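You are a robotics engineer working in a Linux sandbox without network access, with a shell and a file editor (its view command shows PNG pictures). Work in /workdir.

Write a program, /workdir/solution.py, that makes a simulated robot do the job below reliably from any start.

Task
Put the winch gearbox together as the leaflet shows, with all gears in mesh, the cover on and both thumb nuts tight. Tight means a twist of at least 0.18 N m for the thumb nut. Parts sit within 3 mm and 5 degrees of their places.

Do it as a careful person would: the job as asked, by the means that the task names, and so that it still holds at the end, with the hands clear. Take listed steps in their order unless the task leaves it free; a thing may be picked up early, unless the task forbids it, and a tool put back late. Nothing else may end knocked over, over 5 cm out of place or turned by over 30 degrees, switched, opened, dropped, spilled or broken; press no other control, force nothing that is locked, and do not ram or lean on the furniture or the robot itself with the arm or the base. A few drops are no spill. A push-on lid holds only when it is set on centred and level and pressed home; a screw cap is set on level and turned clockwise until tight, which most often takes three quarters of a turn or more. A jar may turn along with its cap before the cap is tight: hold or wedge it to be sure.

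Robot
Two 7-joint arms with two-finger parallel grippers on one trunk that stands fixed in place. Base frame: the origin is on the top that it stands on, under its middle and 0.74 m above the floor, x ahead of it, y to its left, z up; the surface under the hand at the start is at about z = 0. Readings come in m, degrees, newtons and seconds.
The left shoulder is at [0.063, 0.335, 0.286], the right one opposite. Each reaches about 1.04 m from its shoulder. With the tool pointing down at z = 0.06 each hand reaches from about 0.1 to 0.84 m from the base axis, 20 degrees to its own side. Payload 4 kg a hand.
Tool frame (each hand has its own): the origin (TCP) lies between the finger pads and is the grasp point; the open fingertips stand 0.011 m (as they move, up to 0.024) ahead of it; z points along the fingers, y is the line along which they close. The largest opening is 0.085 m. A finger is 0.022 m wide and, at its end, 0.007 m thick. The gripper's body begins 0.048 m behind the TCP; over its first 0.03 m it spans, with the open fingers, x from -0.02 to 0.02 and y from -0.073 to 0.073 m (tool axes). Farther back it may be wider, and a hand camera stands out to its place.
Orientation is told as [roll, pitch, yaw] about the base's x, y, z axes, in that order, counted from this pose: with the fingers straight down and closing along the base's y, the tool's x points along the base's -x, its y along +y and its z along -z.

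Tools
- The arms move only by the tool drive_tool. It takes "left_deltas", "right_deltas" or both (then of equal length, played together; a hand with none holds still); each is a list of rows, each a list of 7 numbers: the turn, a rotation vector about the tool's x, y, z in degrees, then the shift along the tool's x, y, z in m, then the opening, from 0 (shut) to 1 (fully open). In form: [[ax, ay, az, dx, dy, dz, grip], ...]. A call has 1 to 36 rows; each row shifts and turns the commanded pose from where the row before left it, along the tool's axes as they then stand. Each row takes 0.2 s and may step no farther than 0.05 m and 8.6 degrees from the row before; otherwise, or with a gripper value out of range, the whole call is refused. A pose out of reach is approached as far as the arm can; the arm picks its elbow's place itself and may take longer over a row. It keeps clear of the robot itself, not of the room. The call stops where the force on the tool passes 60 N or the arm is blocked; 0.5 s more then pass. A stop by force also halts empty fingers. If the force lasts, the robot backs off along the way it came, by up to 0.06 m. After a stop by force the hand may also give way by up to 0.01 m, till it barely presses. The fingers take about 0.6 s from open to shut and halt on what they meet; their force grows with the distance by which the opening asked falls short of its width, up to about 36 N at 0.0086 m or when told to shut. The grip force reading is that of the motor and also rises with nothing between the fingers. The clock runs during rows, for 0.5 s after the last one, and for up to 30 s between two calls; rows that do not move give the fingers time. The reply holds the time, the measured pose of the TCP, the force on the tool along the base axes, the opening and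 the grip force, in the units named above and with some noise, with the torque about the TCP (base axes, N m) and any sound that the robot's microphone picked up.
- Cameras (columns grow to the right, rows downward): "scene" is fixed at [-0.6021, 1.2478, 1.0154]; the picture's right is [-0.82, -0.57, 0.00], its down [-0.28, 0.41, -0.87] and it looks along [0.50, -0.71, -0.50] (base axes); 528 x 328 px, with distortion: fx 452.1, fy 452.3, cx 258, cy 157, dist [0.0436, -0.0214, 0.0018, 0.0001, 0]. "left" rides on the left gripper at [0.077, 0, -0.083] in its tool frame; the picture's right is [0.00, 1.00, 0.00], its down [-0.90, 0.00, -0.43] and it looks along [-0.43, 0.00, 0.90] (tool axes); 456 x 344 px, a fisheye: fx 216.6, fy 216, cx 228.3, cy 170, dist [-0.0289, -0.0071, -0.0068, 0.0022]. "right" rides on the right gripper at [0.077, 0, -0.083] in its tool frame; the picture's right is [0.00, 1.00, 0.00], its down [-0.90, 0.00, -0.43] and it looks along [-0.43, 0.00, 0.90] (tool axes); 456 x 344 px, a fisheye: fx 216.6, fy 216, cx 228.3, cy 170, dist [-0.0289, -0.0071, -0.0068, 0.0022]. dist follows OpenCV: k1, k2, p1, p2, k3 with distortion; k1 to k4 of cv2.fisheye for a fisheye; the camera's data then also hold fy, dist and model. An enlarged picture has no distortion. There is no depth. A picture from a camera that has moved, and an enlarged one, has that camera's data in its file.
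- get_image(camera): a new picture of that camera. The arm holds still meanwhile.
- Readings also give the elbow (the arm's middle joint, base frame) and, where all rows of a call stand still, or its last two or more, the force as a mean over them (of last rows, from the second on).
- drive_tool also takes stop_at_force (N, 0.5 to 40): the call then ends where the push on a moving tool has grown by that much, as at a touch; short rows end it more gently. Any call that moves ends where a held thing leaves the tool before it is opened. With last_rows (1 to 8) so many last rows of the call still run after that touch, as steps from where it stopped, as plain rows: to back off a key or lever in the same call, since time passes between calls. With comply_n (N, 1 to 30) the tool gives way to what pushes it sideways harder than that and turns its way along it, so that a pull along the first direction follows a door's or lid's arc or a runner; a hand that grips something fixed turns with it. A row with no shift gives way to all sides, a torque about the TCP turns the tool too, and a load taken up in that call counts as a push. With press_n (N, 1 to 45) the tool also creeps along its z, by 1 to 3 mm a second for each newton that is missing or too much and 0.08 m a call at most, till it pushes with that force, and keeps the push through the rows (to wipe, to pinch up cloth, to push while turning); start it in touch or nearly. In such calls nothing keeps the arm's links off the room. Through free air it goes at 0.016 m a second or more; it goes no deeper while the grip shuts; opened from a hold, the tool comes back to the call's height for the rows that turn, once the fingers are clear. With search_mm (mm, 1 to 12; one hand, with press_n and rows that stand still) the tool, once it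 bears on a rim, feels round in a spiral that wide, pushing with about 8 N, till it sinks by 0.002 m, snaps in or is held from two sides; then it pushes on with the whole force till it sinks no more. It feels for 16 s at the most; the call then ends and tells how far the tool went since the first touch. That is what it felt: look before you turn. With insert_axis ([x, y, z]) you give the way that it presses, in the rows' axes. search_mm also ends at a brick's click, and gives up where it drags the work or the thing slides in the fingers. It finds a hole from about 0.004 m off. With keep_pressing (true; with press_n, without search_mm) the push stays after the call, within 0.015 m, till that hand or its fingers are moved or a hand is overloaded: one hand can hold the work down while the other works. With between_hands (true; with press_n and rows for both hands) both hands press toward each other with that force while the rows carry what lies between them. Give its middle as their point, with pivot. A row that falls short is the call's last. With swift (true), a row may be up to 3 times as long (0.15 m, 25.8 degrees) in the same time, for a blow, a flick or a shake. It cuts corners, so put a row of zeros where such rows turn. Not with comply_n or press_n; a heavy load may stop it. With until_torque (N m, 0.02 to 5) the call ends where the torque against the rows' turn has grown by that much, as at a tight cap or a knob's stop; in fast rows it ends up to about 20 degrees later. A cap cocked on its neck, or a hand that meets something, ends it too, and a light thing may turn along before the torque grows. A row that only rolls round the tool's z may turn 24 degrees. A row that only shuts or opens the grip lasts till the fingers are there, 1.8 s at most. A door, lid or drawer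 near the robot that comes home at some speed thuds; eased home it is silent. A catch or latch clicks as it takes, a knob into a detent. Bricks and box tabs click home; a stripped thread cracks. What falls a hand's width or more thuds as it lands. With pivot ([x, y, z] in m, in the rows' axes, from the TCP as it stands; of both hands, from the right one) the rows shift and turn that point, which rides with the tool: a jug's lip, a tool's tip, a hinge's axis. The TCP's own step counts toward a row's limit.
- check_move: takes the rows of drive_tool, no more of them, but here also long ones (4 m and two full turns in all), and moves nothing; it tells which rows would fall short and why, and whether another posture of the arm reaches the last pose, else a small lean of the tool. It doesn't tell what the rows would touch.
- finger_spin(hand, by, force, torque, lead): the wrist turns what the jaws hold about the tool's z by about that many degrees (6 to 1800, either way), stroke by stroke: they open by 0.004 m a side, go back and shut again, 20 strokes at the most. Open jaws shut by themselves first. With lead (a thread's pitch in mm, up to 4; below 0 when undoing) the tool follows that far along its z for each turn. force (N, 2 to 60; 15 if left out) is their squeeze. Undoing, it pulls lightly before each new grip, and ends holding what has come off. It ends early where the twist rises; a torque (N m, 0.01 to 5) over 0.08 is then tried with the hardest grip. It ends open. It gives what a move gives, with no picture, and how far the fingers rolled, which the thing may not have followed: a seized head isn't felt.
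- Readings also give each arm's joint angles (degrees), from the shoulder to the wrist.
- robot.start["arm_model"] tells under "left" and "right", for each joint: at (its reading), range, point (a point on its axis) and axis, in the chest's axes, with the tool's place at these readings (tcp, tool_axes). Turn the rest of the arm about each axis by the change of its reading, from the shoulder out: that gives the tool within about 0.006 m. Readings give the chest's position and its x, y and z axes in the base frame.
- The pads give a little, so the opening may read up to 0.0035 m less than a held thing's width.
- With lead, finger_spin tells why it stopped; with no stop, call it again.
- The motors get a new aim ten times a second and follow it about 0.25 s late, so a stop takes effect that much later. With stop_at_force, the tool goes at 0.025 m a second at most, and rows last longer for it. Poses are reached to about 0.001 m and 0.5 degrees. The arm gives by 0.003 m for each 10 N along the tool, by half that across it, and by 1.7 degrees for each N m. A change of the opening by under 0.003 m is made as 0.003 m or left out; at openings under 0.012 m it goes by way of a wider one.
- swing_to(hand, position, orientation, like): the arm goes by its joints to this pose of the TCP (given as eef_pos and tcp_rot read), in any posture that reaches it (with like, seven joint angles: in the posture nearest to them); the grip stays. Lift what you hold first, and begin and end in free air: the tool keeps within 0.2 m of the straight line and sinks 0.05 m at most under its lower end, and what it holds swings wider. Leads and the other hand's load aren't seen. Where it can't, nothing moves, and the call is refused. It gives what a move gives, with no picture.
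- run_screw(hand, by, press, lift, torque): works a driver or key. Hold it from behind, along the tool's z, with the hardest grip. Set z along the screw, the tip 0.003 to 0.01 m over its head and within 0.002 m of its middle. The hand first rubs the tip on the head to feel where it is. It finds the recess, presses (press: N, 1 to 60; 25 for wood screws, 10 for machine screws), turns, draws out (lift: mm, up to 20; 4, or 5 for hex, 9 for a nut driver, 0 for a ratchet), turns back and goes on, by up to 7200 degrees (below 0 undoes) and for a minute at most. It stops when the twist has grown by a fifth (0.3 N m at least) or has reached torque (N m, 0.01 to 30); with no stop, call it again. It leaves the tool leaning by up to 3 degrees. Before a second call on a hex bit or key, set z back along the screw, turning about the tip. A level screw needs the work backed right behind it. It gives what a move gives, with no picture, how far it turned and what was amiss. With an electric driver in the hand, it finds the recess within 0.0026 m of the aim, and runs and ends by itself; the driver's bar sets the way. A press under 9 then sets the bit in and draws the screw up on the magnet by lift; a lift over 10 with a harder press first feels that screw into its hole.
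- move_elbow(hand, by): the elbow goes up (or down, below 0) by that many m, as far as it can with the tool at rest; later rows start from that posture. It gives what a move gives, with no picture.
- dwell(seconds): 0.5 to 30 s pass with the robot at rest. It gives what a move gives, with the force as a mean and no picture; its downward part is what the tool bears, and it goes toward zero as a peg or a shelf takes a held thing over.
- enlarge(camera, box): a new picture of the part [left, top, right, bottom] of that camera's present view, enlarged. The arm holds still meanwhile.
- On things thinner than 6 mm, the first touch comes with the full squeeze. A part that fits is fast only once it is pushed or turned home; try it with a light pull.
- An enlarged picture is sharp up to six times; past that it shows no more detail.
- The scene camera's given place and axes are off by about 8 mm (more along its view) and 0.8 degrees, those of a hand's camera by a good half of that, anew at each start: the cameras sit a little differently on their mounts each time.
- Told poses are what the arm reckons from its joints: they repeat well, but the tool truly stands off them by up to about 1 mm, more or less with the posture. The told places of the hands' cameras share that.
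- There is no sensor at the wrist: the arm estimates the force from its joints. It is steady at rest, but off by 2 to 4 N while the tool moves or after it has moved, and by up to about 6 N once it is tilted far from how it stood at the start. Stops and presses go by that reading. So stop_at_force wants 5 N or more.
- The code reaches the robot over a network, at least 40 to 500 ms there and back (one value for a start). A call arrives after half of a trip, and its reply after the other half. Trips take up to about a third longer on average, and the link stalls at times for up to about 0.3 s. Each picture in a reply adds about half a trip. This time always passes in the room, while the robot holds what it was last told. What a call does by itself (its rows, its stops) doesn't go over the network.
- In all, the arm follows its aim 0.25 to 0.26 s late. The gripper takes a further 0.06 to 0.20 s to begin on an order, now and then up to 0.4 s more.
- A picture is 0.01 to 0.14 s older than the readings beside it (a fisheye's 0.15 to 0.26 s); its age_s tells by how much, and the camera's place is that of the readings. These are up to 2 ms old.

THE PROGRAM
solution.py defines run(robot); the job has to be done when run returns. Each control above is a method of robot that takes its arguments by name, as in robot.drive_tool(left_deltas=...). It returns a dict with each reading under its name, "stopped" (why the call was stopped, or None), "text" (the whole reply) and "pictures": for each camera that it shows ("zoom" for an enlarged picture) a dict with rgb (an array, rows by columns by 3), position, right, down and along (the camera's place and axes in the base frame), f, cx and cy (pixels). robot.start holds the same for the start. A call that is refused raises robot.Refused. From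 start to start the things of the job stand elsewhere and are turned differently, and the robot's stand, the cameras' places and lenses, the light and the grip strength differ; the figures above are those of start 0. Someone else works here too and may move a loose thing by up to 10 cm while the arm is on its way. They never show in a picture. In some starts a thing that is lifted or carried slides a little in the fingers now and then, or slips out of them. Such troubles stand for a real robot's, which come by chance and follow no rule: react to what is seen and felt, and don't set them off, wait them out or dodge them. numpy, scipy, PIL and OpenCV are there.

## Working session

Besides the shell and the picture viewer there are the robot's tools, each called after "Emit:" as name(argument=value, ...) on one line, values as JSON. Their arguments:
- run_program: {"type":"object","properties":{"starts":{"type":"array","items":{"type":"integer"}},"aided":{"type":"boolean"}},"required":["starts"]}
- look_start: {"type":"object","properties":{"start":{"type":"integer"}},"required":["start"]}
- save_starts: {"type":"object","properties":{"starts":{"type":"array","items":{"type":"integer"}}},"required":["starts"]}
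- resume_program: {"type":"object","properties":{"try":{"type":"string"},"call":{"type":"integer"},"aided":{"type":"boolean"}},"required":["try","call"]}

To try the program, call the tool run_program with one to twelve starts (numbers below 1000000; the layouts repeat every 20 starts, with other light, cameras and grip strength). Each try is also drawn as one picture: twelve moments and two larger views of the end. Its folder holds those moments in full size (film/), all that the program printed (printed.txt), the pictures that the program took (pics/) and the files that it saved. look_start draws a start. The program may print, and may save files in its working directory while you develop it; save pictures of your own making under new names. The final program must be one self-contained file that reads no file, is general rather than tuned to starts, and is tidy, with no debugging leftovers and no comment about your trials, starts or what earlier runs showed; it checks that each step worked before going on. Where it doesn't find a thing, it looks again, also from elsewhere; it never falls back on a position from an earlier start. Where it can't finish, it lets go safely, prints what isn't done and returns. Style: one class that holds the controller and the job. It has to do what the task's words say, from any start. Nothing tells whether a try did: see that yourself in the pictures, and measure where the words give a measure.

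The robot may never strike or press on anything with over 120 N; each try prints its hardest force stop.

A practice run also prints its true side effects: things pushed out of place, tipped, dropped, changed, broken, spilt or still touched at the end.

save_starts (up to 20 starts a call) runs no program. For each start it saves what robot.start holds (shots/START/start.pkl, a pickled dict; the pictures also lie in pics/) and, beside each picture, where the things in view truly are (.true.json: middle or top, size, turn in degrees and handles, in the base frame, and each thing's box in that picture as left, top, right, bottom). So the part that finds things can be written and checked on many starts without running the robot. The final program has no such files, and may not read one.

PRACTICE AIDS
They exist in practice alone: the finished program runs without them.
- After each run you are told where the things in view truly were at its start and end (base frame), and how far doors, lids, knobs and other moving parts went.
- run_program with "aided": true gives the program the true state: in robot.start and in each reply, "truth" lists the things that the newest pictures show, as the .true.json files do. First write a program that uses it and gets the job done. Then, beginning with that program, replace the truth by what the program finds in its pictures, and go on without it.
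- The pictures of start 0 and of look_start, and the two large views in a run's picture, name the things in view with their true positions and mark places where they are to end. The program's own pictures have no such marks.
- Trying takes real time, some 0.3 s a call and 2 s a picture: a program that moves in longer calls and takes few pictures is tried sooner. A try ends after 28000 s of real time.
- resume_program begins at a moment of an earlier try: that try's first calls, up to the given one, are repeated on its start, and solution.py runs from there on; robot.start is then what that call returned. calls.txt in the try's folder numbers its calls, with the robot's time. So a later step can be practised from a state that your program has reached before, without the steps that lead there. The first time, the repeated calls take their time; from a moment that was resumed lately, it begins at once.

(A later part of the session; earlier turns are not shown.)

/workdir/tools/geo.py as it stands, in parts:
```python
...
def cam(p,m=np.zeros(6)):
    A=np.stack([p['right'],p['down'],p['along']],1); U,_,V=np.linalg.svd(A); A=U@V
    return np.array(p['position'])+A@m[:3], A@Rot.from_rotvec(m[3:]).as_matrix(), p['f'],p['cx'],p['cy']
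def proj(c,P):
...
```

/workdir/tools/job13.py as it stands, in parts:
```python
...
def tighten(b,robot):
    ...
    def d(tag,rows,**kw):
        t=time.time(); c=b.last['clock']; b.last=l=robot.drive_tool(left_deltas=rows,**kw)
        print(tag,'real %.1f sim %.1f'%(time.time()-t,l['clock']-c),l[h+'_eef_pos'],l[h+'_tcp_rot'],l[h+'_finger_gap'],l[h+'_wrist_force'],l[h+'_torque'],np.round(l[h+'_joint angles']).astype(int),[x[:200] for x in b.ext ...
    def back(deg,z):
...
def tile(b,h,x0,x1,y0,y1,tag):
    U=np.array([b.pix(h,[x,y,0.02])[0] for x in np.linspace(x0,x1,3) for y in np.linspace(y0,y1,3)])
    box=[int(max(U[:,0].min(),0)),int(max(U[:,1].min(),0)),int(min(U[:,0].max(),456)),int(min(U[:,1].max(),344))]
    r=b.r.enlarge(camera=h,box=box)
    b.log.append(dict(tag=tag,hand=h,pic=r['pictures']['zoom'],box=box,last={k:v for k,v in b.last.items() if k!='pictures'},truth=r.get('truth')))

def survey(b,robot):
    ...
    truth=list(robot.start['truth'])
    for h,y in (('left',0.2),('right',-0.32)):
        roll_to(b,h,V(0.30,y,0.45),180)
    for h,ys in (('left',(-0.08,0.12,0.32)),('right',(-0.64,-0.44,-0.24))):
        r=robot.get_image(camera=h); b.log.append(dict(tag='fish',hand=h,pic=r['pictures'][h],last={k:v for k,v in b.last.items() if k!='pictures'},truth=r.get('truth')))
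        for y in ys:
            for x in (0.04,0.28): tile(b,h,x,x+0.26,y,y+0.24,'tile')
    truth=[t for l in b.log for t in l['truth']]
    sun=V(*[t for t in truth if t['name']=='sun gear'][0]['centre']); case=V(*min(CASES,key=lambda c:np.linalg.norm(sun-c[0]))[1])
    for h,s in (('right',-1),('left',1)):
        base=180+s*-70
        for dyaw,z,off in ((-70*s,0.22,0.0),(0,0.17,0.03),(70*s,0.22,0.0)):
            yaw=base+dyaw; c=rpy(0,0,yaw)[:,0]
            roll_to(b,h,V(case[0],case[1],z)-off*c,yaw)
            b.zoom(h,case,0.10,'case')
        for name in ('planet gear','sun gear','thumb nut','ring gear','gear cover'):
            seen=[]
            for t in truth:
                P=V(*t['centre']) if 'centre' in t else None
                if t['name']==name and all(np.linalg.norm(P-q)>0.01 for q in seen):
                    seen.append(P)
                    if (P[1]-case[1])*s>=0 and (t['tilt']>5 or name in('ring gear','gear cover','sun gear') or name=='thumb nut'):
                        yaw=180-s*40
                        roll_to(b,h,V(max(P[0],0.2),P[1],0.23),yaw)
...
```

View /workdir/tmp/a.png

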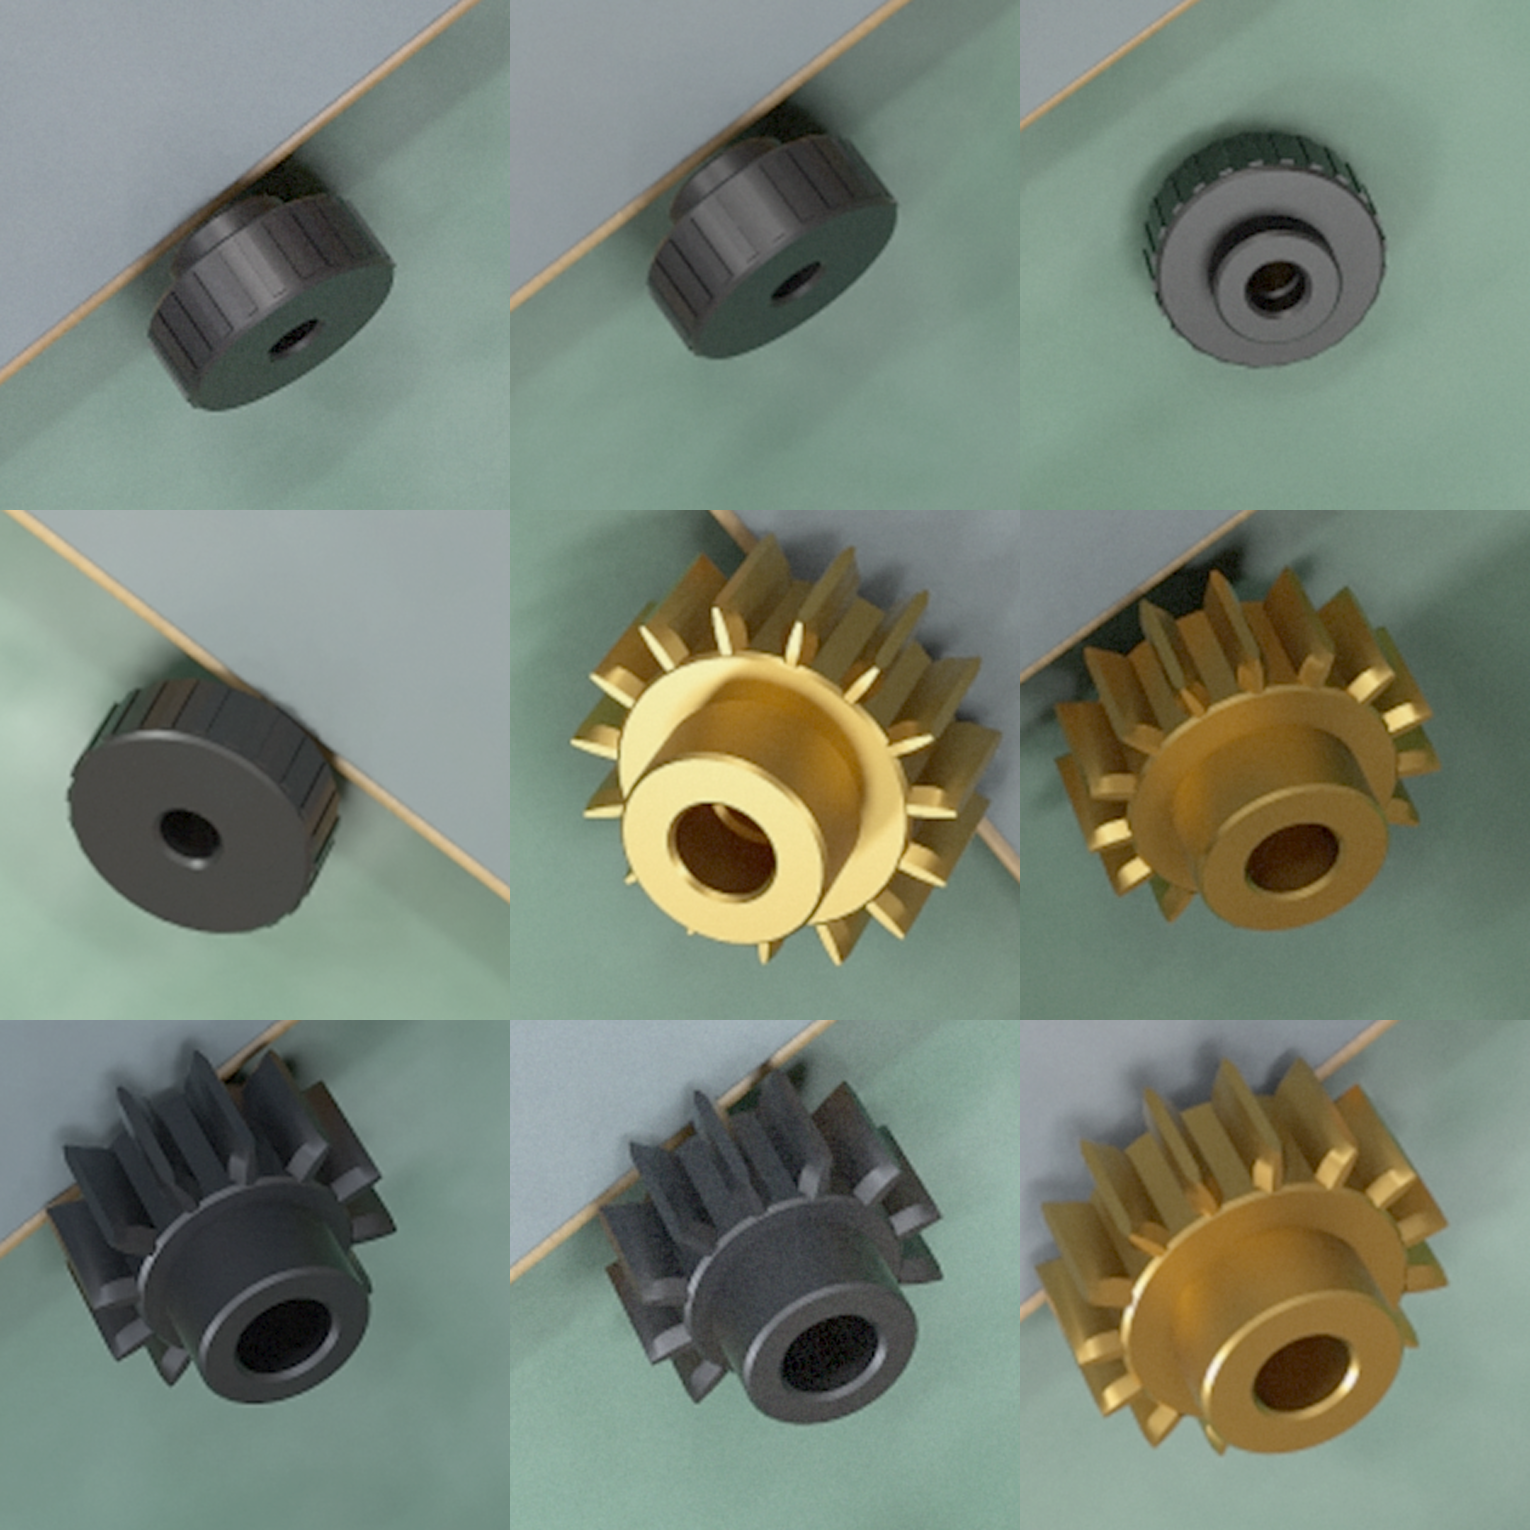

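```bash
mkdir -p /workdir/src; cd /workdir; cat > src/vis0.py <<'EOF'
import os
os.environ['OPENBLAS_NUM_THREADS']='1'
from types import SimpleNamespace
import cv2
import numpy as np
from scipy.spatial.transform import Rotation
MM = 1e-3
DEG = np.pi / 180
UP = np.array([0.0, 0.0, 1.0])

def pose(place=(0, 0, 0), turn=(0, 0, 0)):
    out = np.eye(4)
    out[:3, :3] = turn if np.ndim(turn) == 2 else cv2.Rodrigues(np.array(turn, float))[0]
    out[:3, 3] = place
    return out
def carry(frame, points):
    return np.asarray(points) @ frame[:3, :3].T + frame[:3, 3]
def local(frame, points):
    return (np.asarray(points) - frame[:3, 3]) @ frame[:3, :3]
def unit(v):
    return v / (np.linalg.norm(v, axis=-1, keepdims=True) + 1e-12)
def polar(r, a, z=0.0):
    return np.stack(np.broadcast_arrays(r * np.cos(a), r * np.sin(a), z), -1)

def shape(solids, circles, lines=(), step=1.2, teeth=0, walls=None):
    points, tangents, ids = [], [], []
    for x, y, r, z in circles:
        a = np.linspace(0, 2 * np.pi, max(12, int(2 * np.pi * r / step)), endpoint=False)
        points.append(polar(r, a, z) + [x, y, 0]); tangents.append(polar(1, a + np.pi / 2)); ids+= [len(points)-1]*len(a)
    for p, q in lines:
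        p, q = np.array(p, float), np.array(q, float)
        n = max(2, round(np.linalg.norm(q - p) / step))
        points.append(p + np.outer((np.arange(n) + 0.5) / n, q - p)); tangents.append(np.tile(unit(q - p), (n, 1))); ids+= [len(points)-1]*n
    solids = np.array(solids, float).reshape(-1,6) * MM
    return SimpleNamespace(points=np.vstack(points) * MM, tangents=np.vstack(tangents), solids=solids, step=step * MM, teeth=teeth, ids=np.array(ids),
        walls=solids if walls is None else solids[walls], circles=circles, lines=lines)

def ridges(n, r0, r1, z, w=0.4):
    out=[]
    for a in np.arange(n)*2*np.pi/n:
        for s in (-w,w):
            o=polar(s,a+np.pi/2)
            out.append((polar(r0,a,z)+o,polar(r1,a,z)+o))
    return out
def gear(n, hub, root, tip):
    lines=ridges(n,root+0.3,tip-0.2,16)+ridges(n,root+0.3,tip-0.2,0)+[(polar(tip,a,1),polar(tip,a,15)) for a in np.arange(n)*2*np.pi/n]
    return shape([(0,0,5,hub,16,27),(0,0,5,tip-1,0,16)],[(0,0,hub-0.2,26.8),(0,0,5.2,26.8),(0,0,hub,16),(0,0,root-0.2,15.8),(0,0,root-0.2,0.2),(0,0,5.3,0.2)],lines,1.2,n,[0])
PINS=[polar(33.75,a*DEG) for a in (0,120,240)]+[np.zeros(3)]
def rect(x,y,z): 
    c=[(x,y,z),(-x,y,z),(-x,-y,z),(x,-y,z)]
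    return [(c[i-1],c[i]) for i in range(4)]
def shapes():
    return dict(
    planet=gear(15,11,15.6,20.5), sun=gear(12,9.25,11.9,17),
    nut=shape([(0,0,3.2,13.3,5,15),(0,0,3.2,7,0,5)],[(0,0,13,14.8),(0,0,3.3,14.8),(0,0,13,5.2),(0,0,6.9,0.1),(0,0,3.4,0.1),(0,0,7,5)],step=1.0),
    ring=shape([(0,0,50.5,61.75,0,16)],[(0,0,61.5,15.8),(0,0,55.8,15.8),(0,0,61.5,0.2)],ridges(42,50.3,55.3,16),2.5,42),
    cover=shape([(0,0,0,22,18,34),(0,0,0,62,0,18),(77.5,0,3.7,10,13,18),(-77.5,0,3.7,10,13,18)],
        [(0,0,21.8,33.8),(0,0,22,18),(0,0,61.8,17.8),(0,0,61.8,0.2)]+[(x,0,r,18) for x in (77.5,-77.5) for r in (3.7,10)],
        [((s*62,y,18),(s*72,y,18)) for s in (1,-1) for y in (9,-9)],2.,2,[0,1]),
    case=shape([(0,0,0,68,12,28),(0,0,62.2,68,28,34)]+[(p[0],p[1],0,4.75,28,53) for p in PINS]+[(0,y,0,r,z0,z1) for y in (77.5,-77.5) for r,z0,z1 in ((8,12,58),(3,58,77))],
        [(0,0,68,34),(0,0,64.3,34),(0,0,62.2,28)]+[(p[0],p[1],3.5,53) for p in PINS]+[(0,y,8,58) for y in (77.5,-77.5)],rect(80,100,12),2.5,0,list(range(2,10))),
    board=shape([],[],rect(135,370,12),6.))

class Eye:
    def __init__(self):
        cv2.setNumThreads(1)
        self.shapes=shapes(); self.mount={'left':np.eye(4),'right':np.eye(4)}
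    @staticmethod
    def told(pic):
        u,_,vt=np.linalg.svd(np.stack([pic['right'],pic['down'],pic['along']],1))
        return pose(pic['position'],u@vt)
    def view(self,hand,told,image,f,centre,swivel=np.eye(4),blockers=()):
        """image: log rgb"""
        soft=cv2.GaussianBlur(image,(0,0),0.8)
        gx,gy=(cv2.Sobel(soft,cv2.CV_32F,*d) for d in ((1,0),(0,1)))
        xx,yy,xy=(np.einsum('ijk,ijk->ij',a,b) for a,b in ((gx,gx),(gy,gy),(gx,gy)))
        energy=xx+yy
        floor=max(8*float(np.median(energy[::3,::3])),0.02)
        return SimpleNamespace(hand=hand,told=told,swivel=swivel,f=f,centre=np.array(centre,float),image=image,floor=floor,blockers=list(blockers),
            tensor=cv2.merge([xx,2*xy,yy]),field=cv2.merge([xx-yy,2*xy])/(energy+floor)[...,None])
    def from_pic(self,hand,pic,blockers=()):
        return self.view(hand,self.told(pic),np.log(pic['rgb'].astype(np.float32)+20),pic['f'],(pic['cx'],pic['cy']),blockers=blockers)
    def camera(self,view): return view.told@self.mount[view.hand]@view.swivel
    def project(self,view,points):
        q=local(self.camera(view),points)
        return view.centre+view.f*q[...,:2]/q[...,2:],q[...,2]
    def rays(self,view,pixels):
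        flat=(np.asarray(pixels)-view.centre)/view.f
        return np.concatenate([flat,np.ones_like(flat[...,:1])],-1)@self.camera(view)[:3,:3].T
    def on_plane(self,view,pixels,z):
        eye,d=self.camera(view)[:3,3],self.rays(view,pixels)
        return eye+d*(z-eye[2])/d[...,2:]
    @staticmethod
    def hidden(points,eye,solids,inset=0.4*MM):
        x,y,r0,r1,z0,z1=solids.T[:,:,None]
        d=eye-points
        a,b=((z-points[:,2])/(d[:,2]+1e-9) for z in (z0+inset,z1-inset))
        lo,hi=np.maximum(np.minimum(a,b),0),np.minimum(np.maximum(a,b),1)
        ox,oy=points[:,0]-x,points[:,1]-y
        near=np.clip(-(ox*d[:,0]+oy*d[:,1])/(d[:,0]**2+d[:,1]**2+1e-12),lo,hi)
        rn,ra,rb=(np.hypot(ox+t*d[:,0],oy+t*d[:,1]) for t in (near,lo,hi))
        return ((lo<hi)&(rn<r1-inset)&((np.maximum(ra,rb)>r0+inset)|(r0==0))).any(0)
    def edges(self,kind,at,view):
        """visible edge samples: world points, pixels, pixel normals, depth"""
        s=self.shapes[kind]; eye=self.camera(view)[:3,3]; seen_from=local(at,eye)
        points,tangents,ids=[s.points],[s.tangents],[s.ids]
        for k,(x,y,_,r,z0,z1) in enumerate(s.walls):
            dx,dy=seen_from[0]-x,seen_from[1]-y
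            if np.hypot(dx,dy)>r+0.15*abs(seen_from[2]):
                z=np.arange(z0+s.step/2,z1,s.step)
                for side in (-1,1):
                    points.append(polar(r,np.arctan2(dy,dx)+side*np.arccos(r/np.hypot(dx,dy)),z)+[x,y,0]); tangents.append(np.tile(UP,(len(z),1))); ids.append(np.full(len(z),1000+k))
        points,tangents,ids=np.vstack(points),np.vstack(tangents),np.concatenate(ids)
        keep=~self.hidden(points,seen_from,s.solids)
        points,tangents,ids=carry(at,points[keep]),tangents[keep]@at[:3,:3].T,ids[keep]
        pixels,depth=self.project(view,points)
        along=self.project(view,points+tangents*MM)[0]-pixels
        keep=(depth>0.02)&(pixels>3).all(1)&(pixels<np.array(view.field.shape[1::-1])-4).all(1)&(np.linalg.norm(along,axis=1)*depth/view.f>0.3*MM)
        for frame,solids in view.blockers:
            keep&=~self.hidden(local(frame,points),local(frame,eye),solids,0.)
        self.ids=ids[keep]
        return points[keep],pixels[keep],unit(along[keep])[:,::-1]*[1,-1],depth[keep]
    @staticmethod
    def sample(image,pixels):
        return cv2.remap(image,pixels.astype(np.float32),None,cv2.INTER_LINEAR)
    def match(self,kind,at,view,reach):
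        points,pixels,normals,depth=self.edges(kind,at,view)
        if len(points)<8: return np.zeros((0,3)),np.zeros((0,3)),np.zeros(0),np.zeros(0)
        size=np.median(depth)/view.f; span=max(reach/size,1.5)
        steps=np.arange(-int(span)-2,int(span)+3)
        t=self.sample(view.tensor,pixels[:,None]+normals[:,None]*steps[:,None])
        nx,ny=normals.T[:,:,None]
        across=np.maximum(t[...,0]*nx*nx+t[...,1]*nx*ny+t[...,2]*ny*ny,0); total=t[...,0]+t[...,2]
        g=np.sqrt(across); clean=np.maximum(2*across-total,0)/(total+view.floor)
        peak=(g[:,1:-1]>=g[:,:-2])&(g[:,1:-1]>g[:,2:])
        merit=peak*clean[:,1:-1]*np.sqrt(g[:,1:-1])*np.exp(-(steps[1:-1]/span)**2)
        best=merit.argmax(1)+1; i=np.arange(len(best))
        a,b,c=g[i,best-1],g[i,best],g[i,best+1]
        offset=steps[best]+np.clip(0.5*(a-c)/(a-2*b+c-1e-9),-0.5,0.5)
        found=pixels+normals*offset[:,None]
        planes=unit(np.cross(self.rays(view,found),self.rays(view,found+normals[:,::-1]*[1,-1])))
        self.dbg=(pixels,found,normals)
        return points,planes,clean[i,best]*peak[i,best-1],np.full(len(i),max(size,0.2*MM))
    def fit(self,kind,at,views,reaches=(2,1.2,0.7,0.5),slack=None):
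        slack=np.array(slack if slack is not None else [5*MM]*3+[10*DEG]*3+[0]*6)
        moved=np.zeros(12); hand=views[0].hand; s=self.shapes[kind]
        for reach in reaches:
            rows,errors,weights,sizes=[],[],[],[]
            for view in views:
                points,planes,weight,size=self.match(kind,at,view,reach*MM)
                cam=view.told@self.mount[view.hand]; sight=points-cam[:3,3]
                rows.append(np.hstack([planes,np.cross(points-at[:3,3],planes),-planes@cam[:3,:3],np.cross(planes,sight)@cam[:3,:3]]))
                errors.append((planes*sight).sum(1)); weights.append(weight); sizes.append(size)
            rows,errors,weights,sizes=np.vstack(rows)*slack,np.concatenate(errors),np.concatenate(weights),np.concatenate(sizes)
            step=np.zeros(12)
            for _ in range(4):
                w=weights/(1+((errors+rows@step)/np.maximum(0.4*reach*MM,0.6*sizes))**2)/sizes**2*0.3
                step=-np.linalg.solve((rows.T*w)@rows+np.eye(12),(rows.T*w)@errors+moved)
            moved+=step; step=step*slack
            at=pose(at[:3,3]+step[:3],pose(turn=step[3:6])[:3,:3]@at[:3,:3])
            self.mount[hand]=self.mount[hand]@pose(step[6:9],step[9:])
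        return at
    def score(self,kind,at,view):
        _,pixels,normals,_=self.edges(kind,at,view)
        if len(pixels)<8: return 0.,0.
        f=self.sample(view.field,pixels[None])[0]
        s=f[:,0]*(normals[:,0]**2-normals[:,1]**2)+f[:,1]*2*normals[:,0]*normals[:,1]
        self.s=s
        return float(s.mean()),float((s-0.2).sum()*self.shapes[kind].step/MM)
EOF
cat > src/dev.py <<'EOF'
import sys,pickle,json,numpy as np,cv2
sys.path.insert(0,'/workdir/src')
LAY=json.load(open('/workdir/tmp/layouts.json'))
KIND={'planet gear':'planet','sun gear':'sun','thumb nut':'nut','ring gear':'ring','gear cover':'cover','winch gear case':'case','winch board':'board'}
def load(n): return pickle.load(open('/workdir/data/%d.pkl'%n,'rb'))
def rgb_of(view,gamma=0.7):
    return (255*(np.clip(np.exp(view.image)-20,0,255)/255.)**gamma).astype(np.uint8)[...,::-1].copy()
def overlay(e,view,items,scale=1.,box=None,text=''):
    im=rgb_of(view); x0,y0,x1,y1=box or (0,0,im.shape[1],im.shape[0]); x0=max(x0,0);y0=max(y0,0)
    im=cv2.resize(im[y0:y1,x0:x1],None,fx=scale,fy=scale,interpolation=cv2.INTER_CUBIC if scale>=1 else cv2.INTER_AREA)
    for kind,at in items:
        for u in e.edges(kind,at,view)[1]:
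            x,y=np.round((u-[x0,y0]+.5)*scale-.5).astype(int)
            if 0<=x<im.shape[1] and 0<=y<im.shape[0]: im[y:y+2,x:x+2]=(255,0,255) if kind!='cover' else (255,255,0)
    cv2.putText(im,text,(3,12),0,0.42,(0,255,255))
    return im
def sheet(ims,cols,out='/workdir/tmp/a.png'):
    h=max(i.shape[0] for i in ims);w=max(i.shape[1] for i in ims); rows=-(-len(ims)//cols)
    M=np.zeros((rows*h,cols*w,3),np.uint8)
    for k,i in enumerate(ims): M[k//cols*h:k//cols*h+i.shape[0],k%cols*w:k%cols*w+i.shape[1]]=i
    cv2.imwrite(out,M)
EOF
cat > src/t1.py <<'EOF'
from vis0 import *
from dev import *
import time
ims=[]
for n in range(20,40):
    L=load(n); e=Eye(); c=[t for t in LAY[n-20] if t['name']=='winch gear case'][0]['centre']
    for h in ('right','left'):
        V=[e.from_pic(h,l['pic']) for l in L if l['tag']=='case' and l['hand']==h]
        at=pose([c[0],c[1],0.012]); t=time.time()
        at=e.fit('case',at,V,(8,6,4,3,2,1.5,1,0.7,0.7),[5*MM,5*MM,0,0,0,2*DEG]+[5*MM]*3+[0.6*DEG]*3)
        m=e.mount[h]
        single=[(e.fit('case',at,[v],(1,0.7,0.7),[5*MM,5*MM,5*MM,0,0,2*DEG]+[0]*6)[:3,3]-at[:3,3])/MM for v in V]
        print(n,h[0],np.round((at[:3,3]-[c[0],c[1],0.012])/MM,1)[:2],'%.2f'%np.degrees(np.arctan2(at[1,0],at[0,0])),np.round(m[:3,3]/MM,1),np.round(Rotation.from_matrix(m[:3,:3]).as_rotvec(degrees=True),2),[round(e.score('case',at,v)[0],2) for v in V],np.round(np.abs(single).max(0),2),'%.2fs'%(time.time()-t))
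        if n in(20,23) and h=='right': ims+=[overlay(e,v,[('case',at)],1.6,text=str(n)) for v in V[:2]]
sheet(ims,2)
EOF
cd src; python3 t1.py
```

```text
20 r [1.  1.5] -0.09 [ 1.6  1.2 -4.3] [ 0.4  -0.39 -0.56] [0.83, 0.81, 0.86] [0.05 0.05 0.2 ] 0.38s
20 l [-0.1 -0. ] -0.74 [ -0.5   1.5 -11.9] [ 0.28 -0.12  1.  ] [0.81, 0.8, 0.86] [0.07 0.03 0.14] 0.38s
21 r [0.3 1.5] 0.20 [-4.9  3.6 -4.4] [ 0.07 -0.37 -0.4 ] [0.84, 0.82, 0.84] [0.09 0.2  0.31] 0.36s
21 l [ 0.2 -0.1] -0.42 [1.8 2.  2. ] [0.14 0.33 0.45] [0.83, 0.85, 0.88] [0.03 0.05 0.22] 0.39s
22 r [0.2 0.4] 0.04 [-0.9  4.9 -8. ] [ 0.23 -0.3  -0.03] [0.79, 0.75, 0.82] [0.07 0.13 0.37] 0.36s
22 l [ 0.3 -0.1] -0.07 [-1.7  2.4  1.5] [0.39 0.62 0.23] [0.84, 0.83, 0.84] [0.04 0.02 0.2 ] 0.44s
23 r [-0.8  1.3] 0.18 [ 0.5  0.8 -2.6] [-0.24  0.01 -0.23] [0.81, 0.79, 0.88] [0.04 0.06 0.21] 0.41s
23 l [-0.1  0. ] -0.34 [-0.1  3.1  0.9] [-0.07  0.22  0.4 ] [0.84, 0.86, 0.89] [0.08 0.12 0.36] 0.40s
24 r [ 1.3 -0.3] 0.33 [ 3.4 -6.2  0.3] [ 0.09 -0.09  0.28] [0.74, 0.74, 0.77] [0.23 0.13 0.65] 0.40s
24 l [-0.7  0.8] -0.03 [-5.   3.9 -1.2] [-0.02  0.14  0.06] [0.76, 0.79, 0.82] [0.07 0.12 0.47] 0.37s
25 r [2.4 0.7] 0.79 [ 2.2 -0.8 -3.7] [ 0.14 -0.12 -0.87] [0.78, 0.75, 0.81] [0.07 0.03 0.13] 0.36s
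25 l [-0.   0.8] -0.37 [-0.3 -0.9 13.7] [0.69 0.3  0.42] [0.83, 0.83, 0.87] [0.12 0.2  0.38] 0.38s
26 r [1.3 1.2] 0.13 [5.9 1.9 9.4] [ 0.01 -0.73 -0.02] [0.84, 0.81, 0.85] [0.03 0.02 0.17] 0.40s
26 l [-0.4  0.2] -0.20 [-2.6 -0.6  3.2] [0.16 0.52 0.31] [0.82, 0.83, 0.86] [0.03 0.06 0.14] 0.33s
27 r [-1.3 -1.2] 0.05 [-0.4  1.5 -4.3] [-0.11 -0.43  0.11] [0.75, 0.74, 0.82] [0.11 0.12 0.41] 0.46s
27 l [0.2 0.7] -0.90 [0.4 5.5 6.9] [0.35 0.34 0.78] [0.81, 0.82, 0.84] [0.13 0.06 0.25] 0.41s
28 r [1.1 1.7] 0.52 [0.  1.5 1.7] [-0.    0.08 -0.3 ] [0.82, 0.81, 0.86] [0.05 0.08 0.32] 0.34s
28 l [-0.7  0.8] -0.78 [ 0.3 -1.2  6.2] [ 0.08 -0.26  1.13] [0.85, 0.86, 0.88] [0.15 0.16 0.57] 0.34s
29 r [1.5 0.9] 0.15 [-0.4  3.7 12. ] [-0.26  0.35 -0.95] [0.81, 0.79, 0.85] [0.07 0.06 0.09] 0.35s
29 l [0.5 0.1] -0.65 [-0.9  5.7  3.4] [0.18 0.26 0.52] [0.73, 0.77, 0.81] [0.04 0.04 0.17] 0.37s
30 r [-0.9 -1.3] 0.37 [-0.5 -1.9  5.5] [0.34 0.37 0.19] [0.72, 0.73, 0.8] [0.07 0.08 0.38] 0.38s
30 l [ 0.5 -0.5] -0.75 [-1.9  5.3 -6.2] [0.05 0.18 0.22] [0.81, 0.83, 0.85] [0.13 0.13 0.42] 0.39s
31 r [-0.3 -0.3] 0.48 [-0.9  6.1  4.7] [ 0.42  0.28 -0.38] [0.82, 0.8, 0.85] [0.04 0.05 0.11] 0.38s
31 l [0.7 0.1] -0.29 [-2.4  0.1  1.3] [0.11 0.34 0.17] [0.79, 0.8, 0.87] [0.05 0.06 0.18] 0.43s
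32 r [-1.1 -0.2] -0.03 [  2.2   0.4 -11.6] [ 0.3  -0.08 -0.22] [0.75, 0.74, 0.84] [0.04 0.05 0.18] 0.41s
32 l [0.5 0.2] -1.03 [ 0.3  1.3 -4.6] [ 0.64 -0.03  0.98] [0.83, 0.85, 0.88] [0.12 0.12 0.35] 0.41s
33 r [-0.1 -1.4] 0.03 [ 4.5 -4.2 -2.6] [ 0.16 -0.3  -0.29] [0.8, 0.78, 0.85] [0.06 0.04 0.2 ] 0.39s
33 l [1.7 0.5] -0.64 [ 2.9  1.7 -0.3] [0.16 0.02 0.59] [0.81, 0.81, 0.83] [0.07 0.04 0.12] 0.36s
34 r [ 0.2 -2.5] 0.00 [  2.9  -1.4 -16.9] [-0.22 -0.5   0.06] [0.73, 0.74, 0.79] [0.03 0.05 0.22] 0.37s
34 l [1.4 0.5] -0.56 [-3.1 -0.6 11.7] [0.4  0.69 0.09] [0.8, 0.81, 0.84] [0.04 0.06 0.21] 0.38s
35 r [1.4 0.6] 0.56 [-3.3 -3.6 -6. ] [0.32 0.07 0.18] [0.81, 0.79, 0.84] [0.06 0.05 0.18] 0.43s
35 l [-0.5  0.8] -0.04 [-1.6 -0.2  4. ] [-0.29 -0.16  0.45] [0.77, 0.78, 0.83] [0.11 0.11 0.38] 0.37s
36 r [1.1 2.2] 0.14 [ 1.4  5.5 -2.7] [-0.14  0.66  0.05] [0.81, 0.77, 0.79] [0.05 0.05 0.16] 0.38s
36 l [-0.8 -0.3] -0.65 [ 0.6  6.  -6.1] [0.29 0.07 0.34] [0.85, 0.84, 0.86] [0.05 0.02 0.24] 0.39s
37 r [1.5 0.1] 0.48 [6.1 1.3 8. ] [ 0.46 -0.11  0.22] [0.84, 0.82, 0.87] [0.04 0.09 0.18] 0.37s
37 l [0.5 0.6] -0.13 [-5.6  2.6 -2.4] [-0.28  0.33  0.35] [0.83, 0.81, 0.84] [0.05 0.12 0.21] 0.38s
38 r [1.1 0.2] 0.12 [  2.6   4.8 -10.2] [ 0.11 -0.67  0.26] [0.76, 0.77, 0.82] [0.05 0.07 0.11] 0.36s
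38 l [-0.3  0.5] -0.62 [ 2.3 -0.1  0.5] [ 0.02 -0.26  0.85] [0.8, 0.8, 0.85] [0.03 0.07 0.19] 0.43s
39 r [-0.2  2. ] -0.17 [ 5.4  3.8 -1.8] [-0.1  -0.59  0.03] [0.85, 0.83, 0.85] [0.08 0.12 0.3 ] 0.40s
39 l [-0.   0.7] -0.53 [-3.9  3.7  4.6] [0.04 0.09 0.22] [0.82, 0.83, 0.83] [0.06 0.11 0.18] 0.38s
```

View /workdir/tmp/a.png

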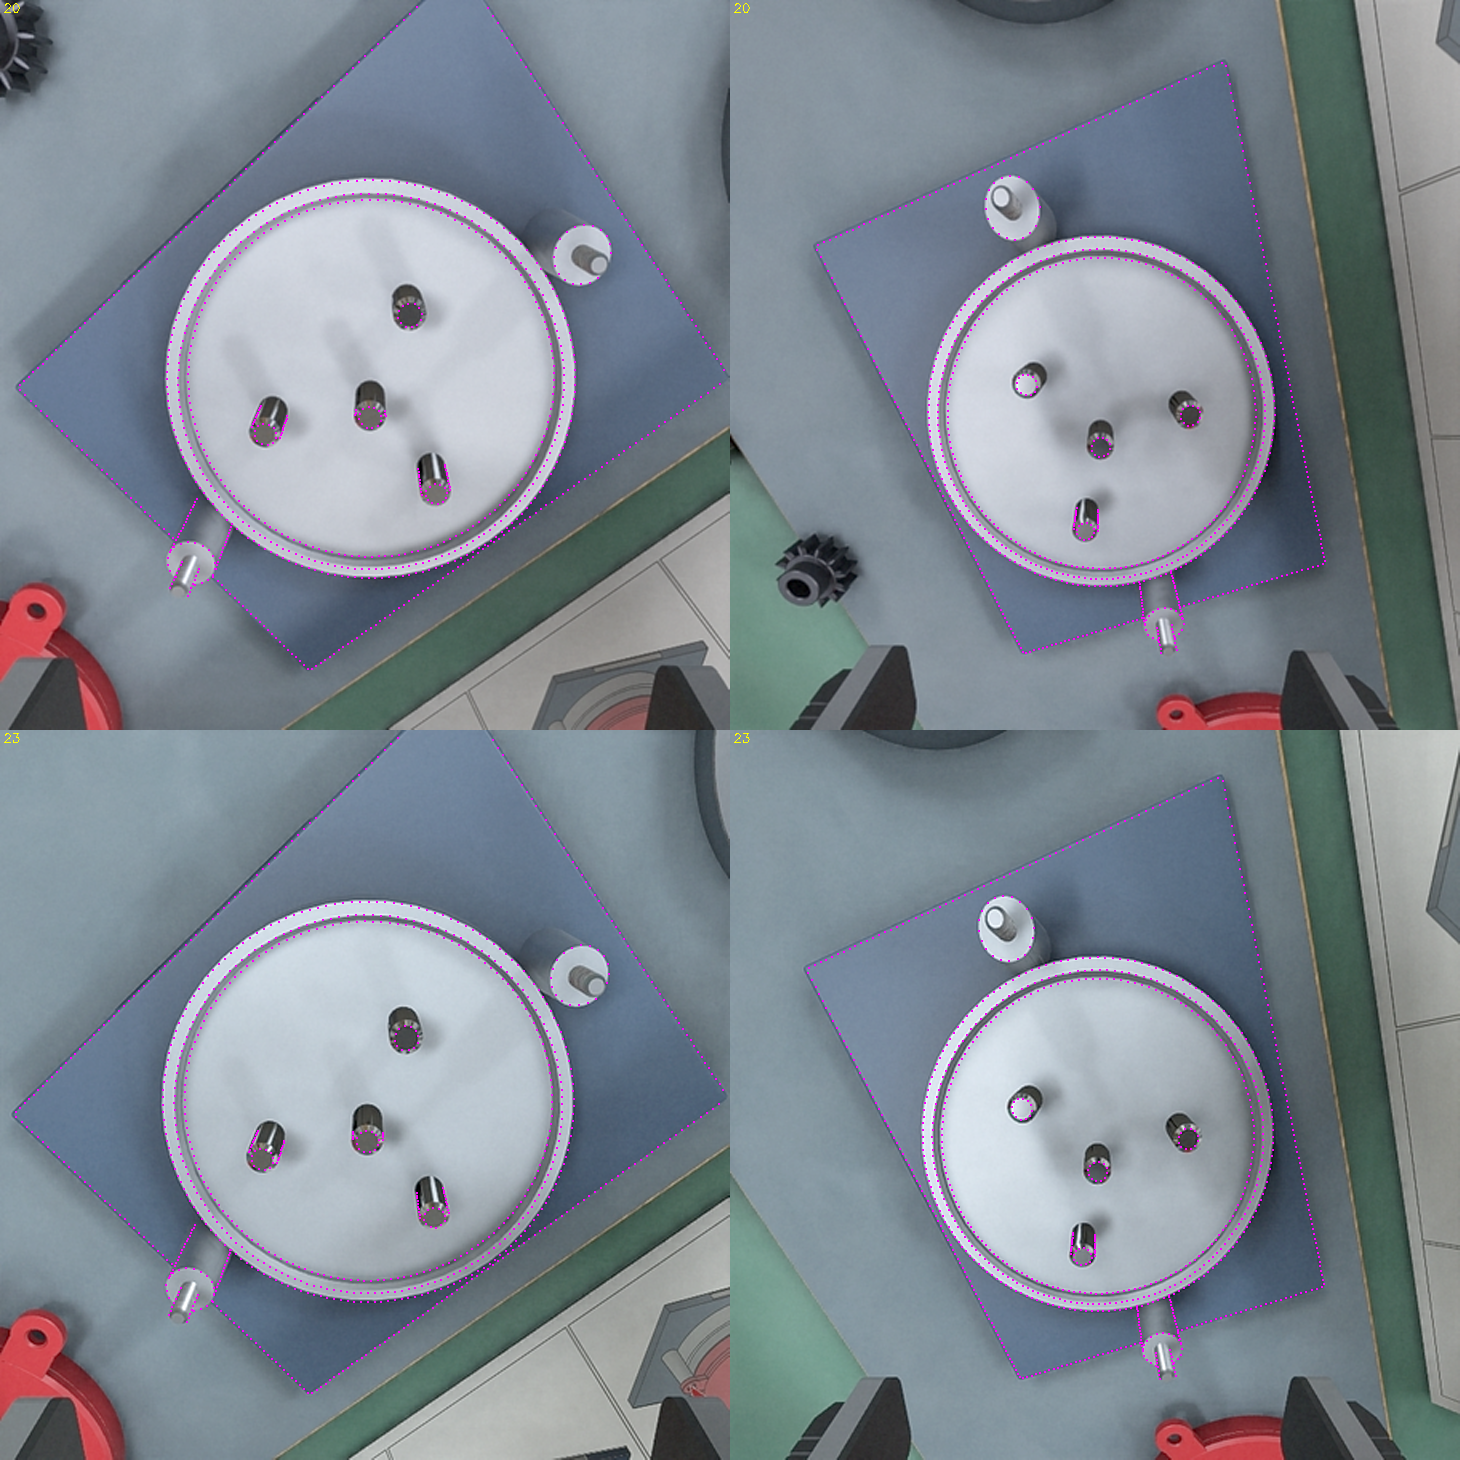

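```bash
cd /workdir/src; cat >> vis0.py <<'EOF'
    def mosaic(self,hand,wide,tiles,bounds,size=0.6*MM,z=0.02):
        told=self.told(wide); x0,x1,y0,y1=bounds
        axes=np.array([[0,-1,0],[-1,0,0],[0,0,-1.]])
        swivel=pose(turn=told[:3,:3].T@axes)
        eye=told[:3,3]; f=(eye[2]-z)/size; centre=np.array([y1-eye[1],x1-eye[0]])/size
        u,v=np.meshgrid(np.arange((y1-y0)/size,dtype=np.float32),np.arange((x1-x0)/size,dtype=np.float32))
        rays=np.stack([(u-centre[0])/f,(v-centre[1])/f,np.ones_like(u)],-1).astype(np.float32)@swivel[:3,:3].T.astype(np.float32)
        side=np.hypot(rays[...,0],rays[...,1])+1e-9; a=np.arctan2(side,rays[...,2])
        k=a*np.polyval(np.float32([*wide['dist'][::-1],1]),a*a)/side
        image=self.sample(np.log(wide['rgb'].astype(np.float32)+20),rays[...,:2]*k[...,None]*np.float32([wide['f'],wide['fy']])+np.float32([wide['cx'],wide['cy']]))
        flat=rays[...,:2]/np.maximum(rays[...,2:],0.05)
        total,weight=image*1e-3,np.full(u.shape,1e-3,np.float32)
        for tile in tiles:
            at=flat*np.float32(tile['f'])+np.float32([tile['cx'],tile['cy']])
            w=np.clip((np.minimum(at,np.float32(tile['rgb'].shape[1::-1])-1-at).min(2)-2)/25,0,1)**2*(tile['f']/600)**4
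            patch=self.sample(np.log(tile['rgb'].astype(np.float32)+20),at); inside=w>0
            patch+=np.median((image-patch)[inside][::50],axis=0)
            total+=patch*w[...,None]; weight+=w
        return self.view(hand,told,total/weight[...,None],f,centre,swivel)
EOF
cat > t2.py <<'EOF'
from vis0 import *
from dev import *
import time
def mosaics(e,L):
    out={}
    for h,b in (('left',(0.03,0.55,-0.18,0.56)),('right',(0.03,0.55,-0.66,0.08))):
        out[h]=e.mosaic(h,[l['pic'] for l in L if l['tag']=='fish' and l['hand']==h][0],[l['pic'] for l in L if l['tag']=='tile' and l['hand']==h],b)
    return out
def dims(e,kind,obs):
    s=e.shapes[kind]; acc={}
    for at,v,m in obs:
        e.mount[v.hand]=m
        P,N,w,_=e.match(kind,at,v,0.9*MM); ids=e.ids
        if len(P)==0: continue
        err=(N*(P-e.camera(v)[:3,3])).sum(1)/MM; Q=local(at,P)/MM; Nl=N@at[:3,:3]
        for i in np.unique(ids):
            k=ids==i
            if i<len(s.circles): c=np.array([*s.circles[i][:2],0]); key=('c',abs(c[0])>0 or abs(c[1])>0,*s.circles[i][2:]); rad=unit((Q[k]-c)*[1,1,0])
            elif i>=1000: c=np.array([*s.walls[i-1000][:2],0])/MM; key=('w',round(s.walls[i-1000][3]/MM,2)); rad=unit((Q[k]-c)*[1,1,0])
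            else:
                p,q=map(np.array,s.lines[i-len(s.circles)]); d=unit(q-p); mid=(p+q)/2*[1,1,0]
                n=unit(mid) if abs(d[2])>.9 else np.cross(d,UP); 
                if abs(d[2])<.9 and n@mid<0: n=-n
                key=('l',round(float(n@mid),2),round(float(p[2]),1),round(abs(d[2]))); rad=np.tile(n,(k.sum(),1))
            acc.setdefault(key,[]).append(np.c_[(Nl[k]*rad).sum(1),Nl[k,2],err[k],w[k]])
    for key,a in acc.items():
        a=np.vstack(a); x=np.zeros(2)
        for _ in range(20):
            r=a[:,2]+a[:,:2]@x; w=a[:,3]/(1+(r/0.2)**2); x=-np.linalg.solve((a[:,:2].T*w)@a[:,:2]+np.eye(2)*0.003*w.sum(),(a[:,:2].T*w)@a[:,2])
        print(kind,key,'n',len(a),'dr %.2f dz %.2f'%tuple(x),'mad %.2f'%np.median(abs(r[a[:,3]>0.2])),'clean %.2f'%a[:,3].mean())
if __name__=='__main__':
    obs=[]; M={}
    for n in range(20,40):
        L=load(n); e=Eye(); c=[t for t in LAY[n-20] if t['name']=='winch gear case'][0]['centre']
        t=time.time(); mo=mosaics(e,L); t=time.time()-t
        if n==20: sheet([rgb_of(mo[h])[::2,::2] for h in mo],2)
        for h in ('right','left'):
            V=[e.from_pic(h,l['pic']) for l in L if l['tag']=='case' and l['hand']==h]
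            at=pose([c[0],c[1],0.012]); sl=[5*MM,5*MM,0,0,0,2*DEG]+[5*MM,5*MM,8*MM]+[0.6*DEG]*3
            at=e.fit('case',at,V,(8,6,4,3,2,1.5,1),sl)
            far=e.fit('case',at,[mo[h]],(4,3,2,1.5,1),[5*MM,5*MM,9*MM,0,0,2*DEG]+[0]*6)
            at2=e.fit('case',at,V+[mo[h]],(4,3,2,1.5,1,0.7,0.7),sl); m=e.mount[h]
            single=[(e.fit('case',at2,[v],(1,0.7,0.7),[5*MM,5*MM,5*MM,0,0,2*DEG]+[0]*6)[:3,3]-at2[:3,3])/MM for v in V]
            print(n,h[0],'far',np.round((far[:3,3]-at[:3,3])/MM,1),'joint',np.round((at2[:3,3]-[c[0],c[1],0.012])/MM,1)[:2],'%.2f'%np.degrees(np.arctan2(at2[1,0],at2[0,0])),np.round(m[:3,3]/MM,1),np.round(Rotation.from_matrix(m[:3,:3]).as_rotvec(degrees=True),2),np.round(np.abs(single).max(0),2),'%.1fs'%t)
            obs+=[(at2,v,m) for v in V]; M[n,h]=m
    pickle.dump(M,open('/workdir/data/mounts.pkl','wb'))
    dims(e,'case',obs)
EOF
python3 t2.py
```

```text
20 r far [ 1.6  0.9 -1.1] joint [1.  1.5] 0.16 [ 1.   0.8 -4.3] [ 0.32 -0.22 -0.75] [0.06 0.1  0.17] 3.2s
20 l far [-1.4 -2.1  1.3] joint [-0.1 -0.1] -0.33 [  0.8   1.2 -12. ] [ 0.21 -0.3   0.54] [0.04 0.03 0.03] 3.2s
21 r far [-0.3  1.4 -0.4] joint [0.2 1.5] 0.06 [-5.6  3.3 -4.4] [ 0.01 -0.25 -0.19] [0.08 0.22 0.25] 3.4s
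21 l far [ 0.4  4.5 10. ] joint [ 0.1 -0.1] 0.06 [3.3 1.7 1.9] [ 0.08  0.12 -0.05] [0.04 0.05 0.11] 3.4s
22 r far [ 1.1  1.8 -0.2] joint [0.2 0.4] 0.17 [-2.2  4.4 -8. ] [ 0.13 -0.03 -0.06] [0.11 0.21 0.31] 3.0s
22 l far [ 1.  -1.7  2.3] joint [ 0.2 -0.1] -0.02 [0.3 1.4 1.3] [0.16 0.21 0.06] [0.19 0.13 0.21] 3.0s
23 r far [ 0.   1.5 -0.5] joint [-0.8  1.4] 0.08 [-0.2  0.4 -2.6] [-0.31  0.14 -0.1 ] [0.05 0.08 0.18] 3.3s
23 l far [-0.4 -2.   1.5] joint [-0.1  0. ] -0.10 [1.5 2.8 0.9] [-0.14 -0.07  0.07] [0.13 0.13 0.28] 3.3s
24 r far [-0.6  1.5 -0.8] joint [ 1.3 -0.3] -0.10 [ 2.7 -6.3  0.2] [ 0.06 -0.    0.7 ] [0.16 0.14 0.52] 3.1s
24 l far [1.5 2.2 1.2] joint [-0.7  0.8] -0.28 [-5.6  4.  -1.2] [0.01 0.22 0.34] [0.07 0.14 0.56] 3.1s
25 r far [-1.4 -3.3  7.3] joint [2.4 0.8] 0.17 [ 1.9 -0.6 -3.7] [ 0.19 -0.16 -0.25] [0.15 0.04 0.2 ] 3.2s
25 l far [ 0.2 -2.1  2. ] joint [-0.   0.8] -0.12 [ 1.6 -1.5 13.6] [ 0.56 -0.07  0.09] [0.16 0.24 0.33] 3.2s
26 r far [ 1.1  1.7 -0. ] joint [1.3 1.3] 0.16 [4.7 1.6 9.3] [-0.06 -0.47  0.04] [0.1  0.1  0.26] 3.0s
26 l far [ 0.6 -2.  -0.1] joint [-0.4  0.2] -0.08 [-1.1 -1.2  3.1] [0.03 0.23 0.13] [0.13 0.14 0.1 ] 3.0s
27 r far [ 1.2  2.  -0.4] joint [-1.4 -1.2] 0.06 [-2.1  0.8 -4.4] [-0.26 -0.09  0.17] [0.11 0.2  0.32] 3.2s
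27 l far [-1.7  3.8  8.4] joint [0.2 0.7] -0.69 [0.3 5.8 7. ] [0.43 0.4  0.61] [0.13 0.06 0.21] 3.2s
28 r far [-1.2  1.5 -0.5] joint [1.1 1.7] 0.13 [-0.6  1.7  1.7] [0.03 0.15 0.12] [0.07 0.05 0.31] 3.2s
28 l far [-0.2  4.  10.9] joint [-0.7  0.8] -0.16 [ 1.  -0.8  6.1] [ 0.14 -0.31  0.52] [0.13 0.07 0.52] 3.2s
29 r far [ 0.   0.4 -1.9] joint [1.5 0.9] 0.26 [-0.2  3.9 12. ] [-0.22  0.32 -1.06] [0.07 0.05 0.14] 2.9s
29 l far [-1.7  5.7  9.5] joint [0.5 0.1] -0.65 [-1.5  6.2  3.5] [0.3  0.39 0.56] [0.09 0.05 0.25] 2.9s
30 r far [-0.6  1.  -1.2] joint [-0.9 -1.3] 0.16 [-0.6 -1.9  5.5] [0.35 0.36 0.41] [0.08 0.07 0.32] 3.1s
30 l far [-0.5  6.3  8.6] joint [ 0.5 -0.5] -0.23 [-1.3  5.3 -6.2] [ 0.06  0.17 -0.32] [0.11 0.11 0.3 ] 3.1s
31 r far [-1.6  1.3  0.1] joint [-0.3 -0.3] 0.20 [-1.3  6.1  4.7] [ 0.42  0.31 -0.09] [0.05 0.04 0.1 ] 3.2s
31 l far [-0.3 -1.8 -0.1] joint [0.6 0. ] -0.08 [-1.1 -0.1  1.1] [ 0.04  0.11 -0.07] [0.1  0.11 0.22] 3.2s
32 r far [ 0.8  0.9 -0.7] joint [-1.1 -0.1] -0.05 [  1.3  -0.1 -11.7] [ 0.19  0.1  -0.19] [0.06 0.06 0.23] 2.9s
32 l far [-2.1  5.6  9.3] joint [0.5 0.2] -0.90 [-0.6  1.9 -4.5] [0.75 0.16 0.93] [0.22 0.11 0.39] 2.9s
33 r far [ 0.5  1.3 -0.4] joint [-0.1 -1.4] -0.00 [ 3.5 -4.7 -2.7] [ 0.05 -0.09 -0.2 ] [0.1  0.1  0.16] 3.3s
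33 l far [-0.5  5.3  8. ] joint [1.7 0.6] -0.44 [ 1.8  2.5 -0.3] [0.32 0.27 0.48] [0.21 0.11 0.27] 3.3s
34 r far [ 1.   0.9 -0.7] joint [ 0.2 -2.5] -0.03 [  1.9  -2.  -17. ] [-0.35 -0.3   0.12] [0.1  0.08 0.25] 3.2s
34 l far [0.3 5.4 8.9] joint [1.5 0.6] -0.34 [-3.9 -0.1 11.8] [ 0.52  0.89 -0.05] [0.12 0.06 0.24] 3.2s
35 r far [-0.6  1.6 -0.5] joint [1.4 0.7] 0.07 [-4.4 -3.8 -6.1] [0.28 0.22 0.67] [0.08 0.04 0.25] 3.3s
35 l far [ 1.2 -1.6  0.9] joint [-0.5  0.7] -0.11 [-0.4 -0.7  4. ] [-0.41 -0.43  0.46] [0.14 0.16 0.31] 3.3s
36 r far [-0.4  1.3  0.1] joint [1.1 2.2] -0.13 [ 0.2  5.2 -2.8] [-0.2   0.86  0.39] [0.03 0.08 0.15] 3.2s
36 l far [-1.7  1.3 -0.6] joint [-0.8 -0.3] -0.40 [-0.6  6.7 -6.1] [0.41 0.35 0.21] [0.17 0.13 0.29] 3.2s
37 r far [-0.9  1.6 -0.2] joint [1.5 0.1] 0.15 [5.4 1.2 7.9] [ 0.43 -0.02  0.59] [0.03 0.08 0.14] 3.2s
37 l far [ 1.5 -2.   2.5] joint [0.4 0.5] -0.16 [-3.1  1.7 -2.7] [-0.48 -0.19  0.27] [0.27 0.18 0.37] 3.2s
38 r far [ 0.8  0.7 -0.7] joint [1.  0.2] 0.21 [  2.    4.1 -10.3] [-0.02 -0.52  0.19] [0.09 0.14 0.1 ] 3.3s
38 l far [-0.7  4.2 10.9] joint [-0.3  0.5] -0.12 [ 3.1 -0.1  0.5] [ 0.02 -0.33  0.37] [0.04 0.11 0.15] 3.3s
39 r far [ 1.7  0.7 -0.5] joint [-0.2  2.1] 0.05 [ 4.4  2.9 -1.9] [-0.28 -0.34 -0.16] [0.09 0.23 0.17] 3.2s
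39 l far [-0.2  5.1  8.3] joint [-0.   0.7] -0.24 [-4.8  4.3  4.7] [0.17 0.31 0.02] [0.15 0.1  0.34] 3.2s
case ('c', np.False_, 68, 34) n 20400 dr 0.24 dz -0.52 mad 0.10 clean 0.99
case ('c', np.False_, 64.3, 34) n 19320 dr -0.34 dz -0.68 mad 0.12 clean 0.93
case ('c', np.False_, 62.2, 28) n 18620 dr 0.22 dz 0.19 mad 0.15 clean 0.93
case ('c', np.True_, 3.5, 53) n 4320 dr 0.02 dz 0.61 mad 0.19 clean 0.71
case ('c', np.False_, 3.5, 53) n 1440 dr 0.19 dz 1.46 mad 0.30 clean 0.72
case ('c', np.True_, 8, 58) n 4425 dr 0.10 dz -0.04 mad 0.19 clean 0.90
case ('l', 80.0, 12.0, 0) n 18775 dr -0.03 dz 0.04 mad 0.28 clean 0.86
case ('l', 100.0, 12.0, 0) n 13855 dr -0.56 dz 2.03 mad 0.28 clean 0.74
case ('w', np.float64(4.75)) n 4491 dr 0.17 dz 0.04 mad 0.21 clean 0.91
case ('w', np.float64(8.0)) n 5327 dr 0.39 dz 0.11 mad 0.47 clean 0.57
case ('w', np.float64(3.0)) n 2681 dr -0.15 dz 0.09 mad 0.32 clean 0.70
```

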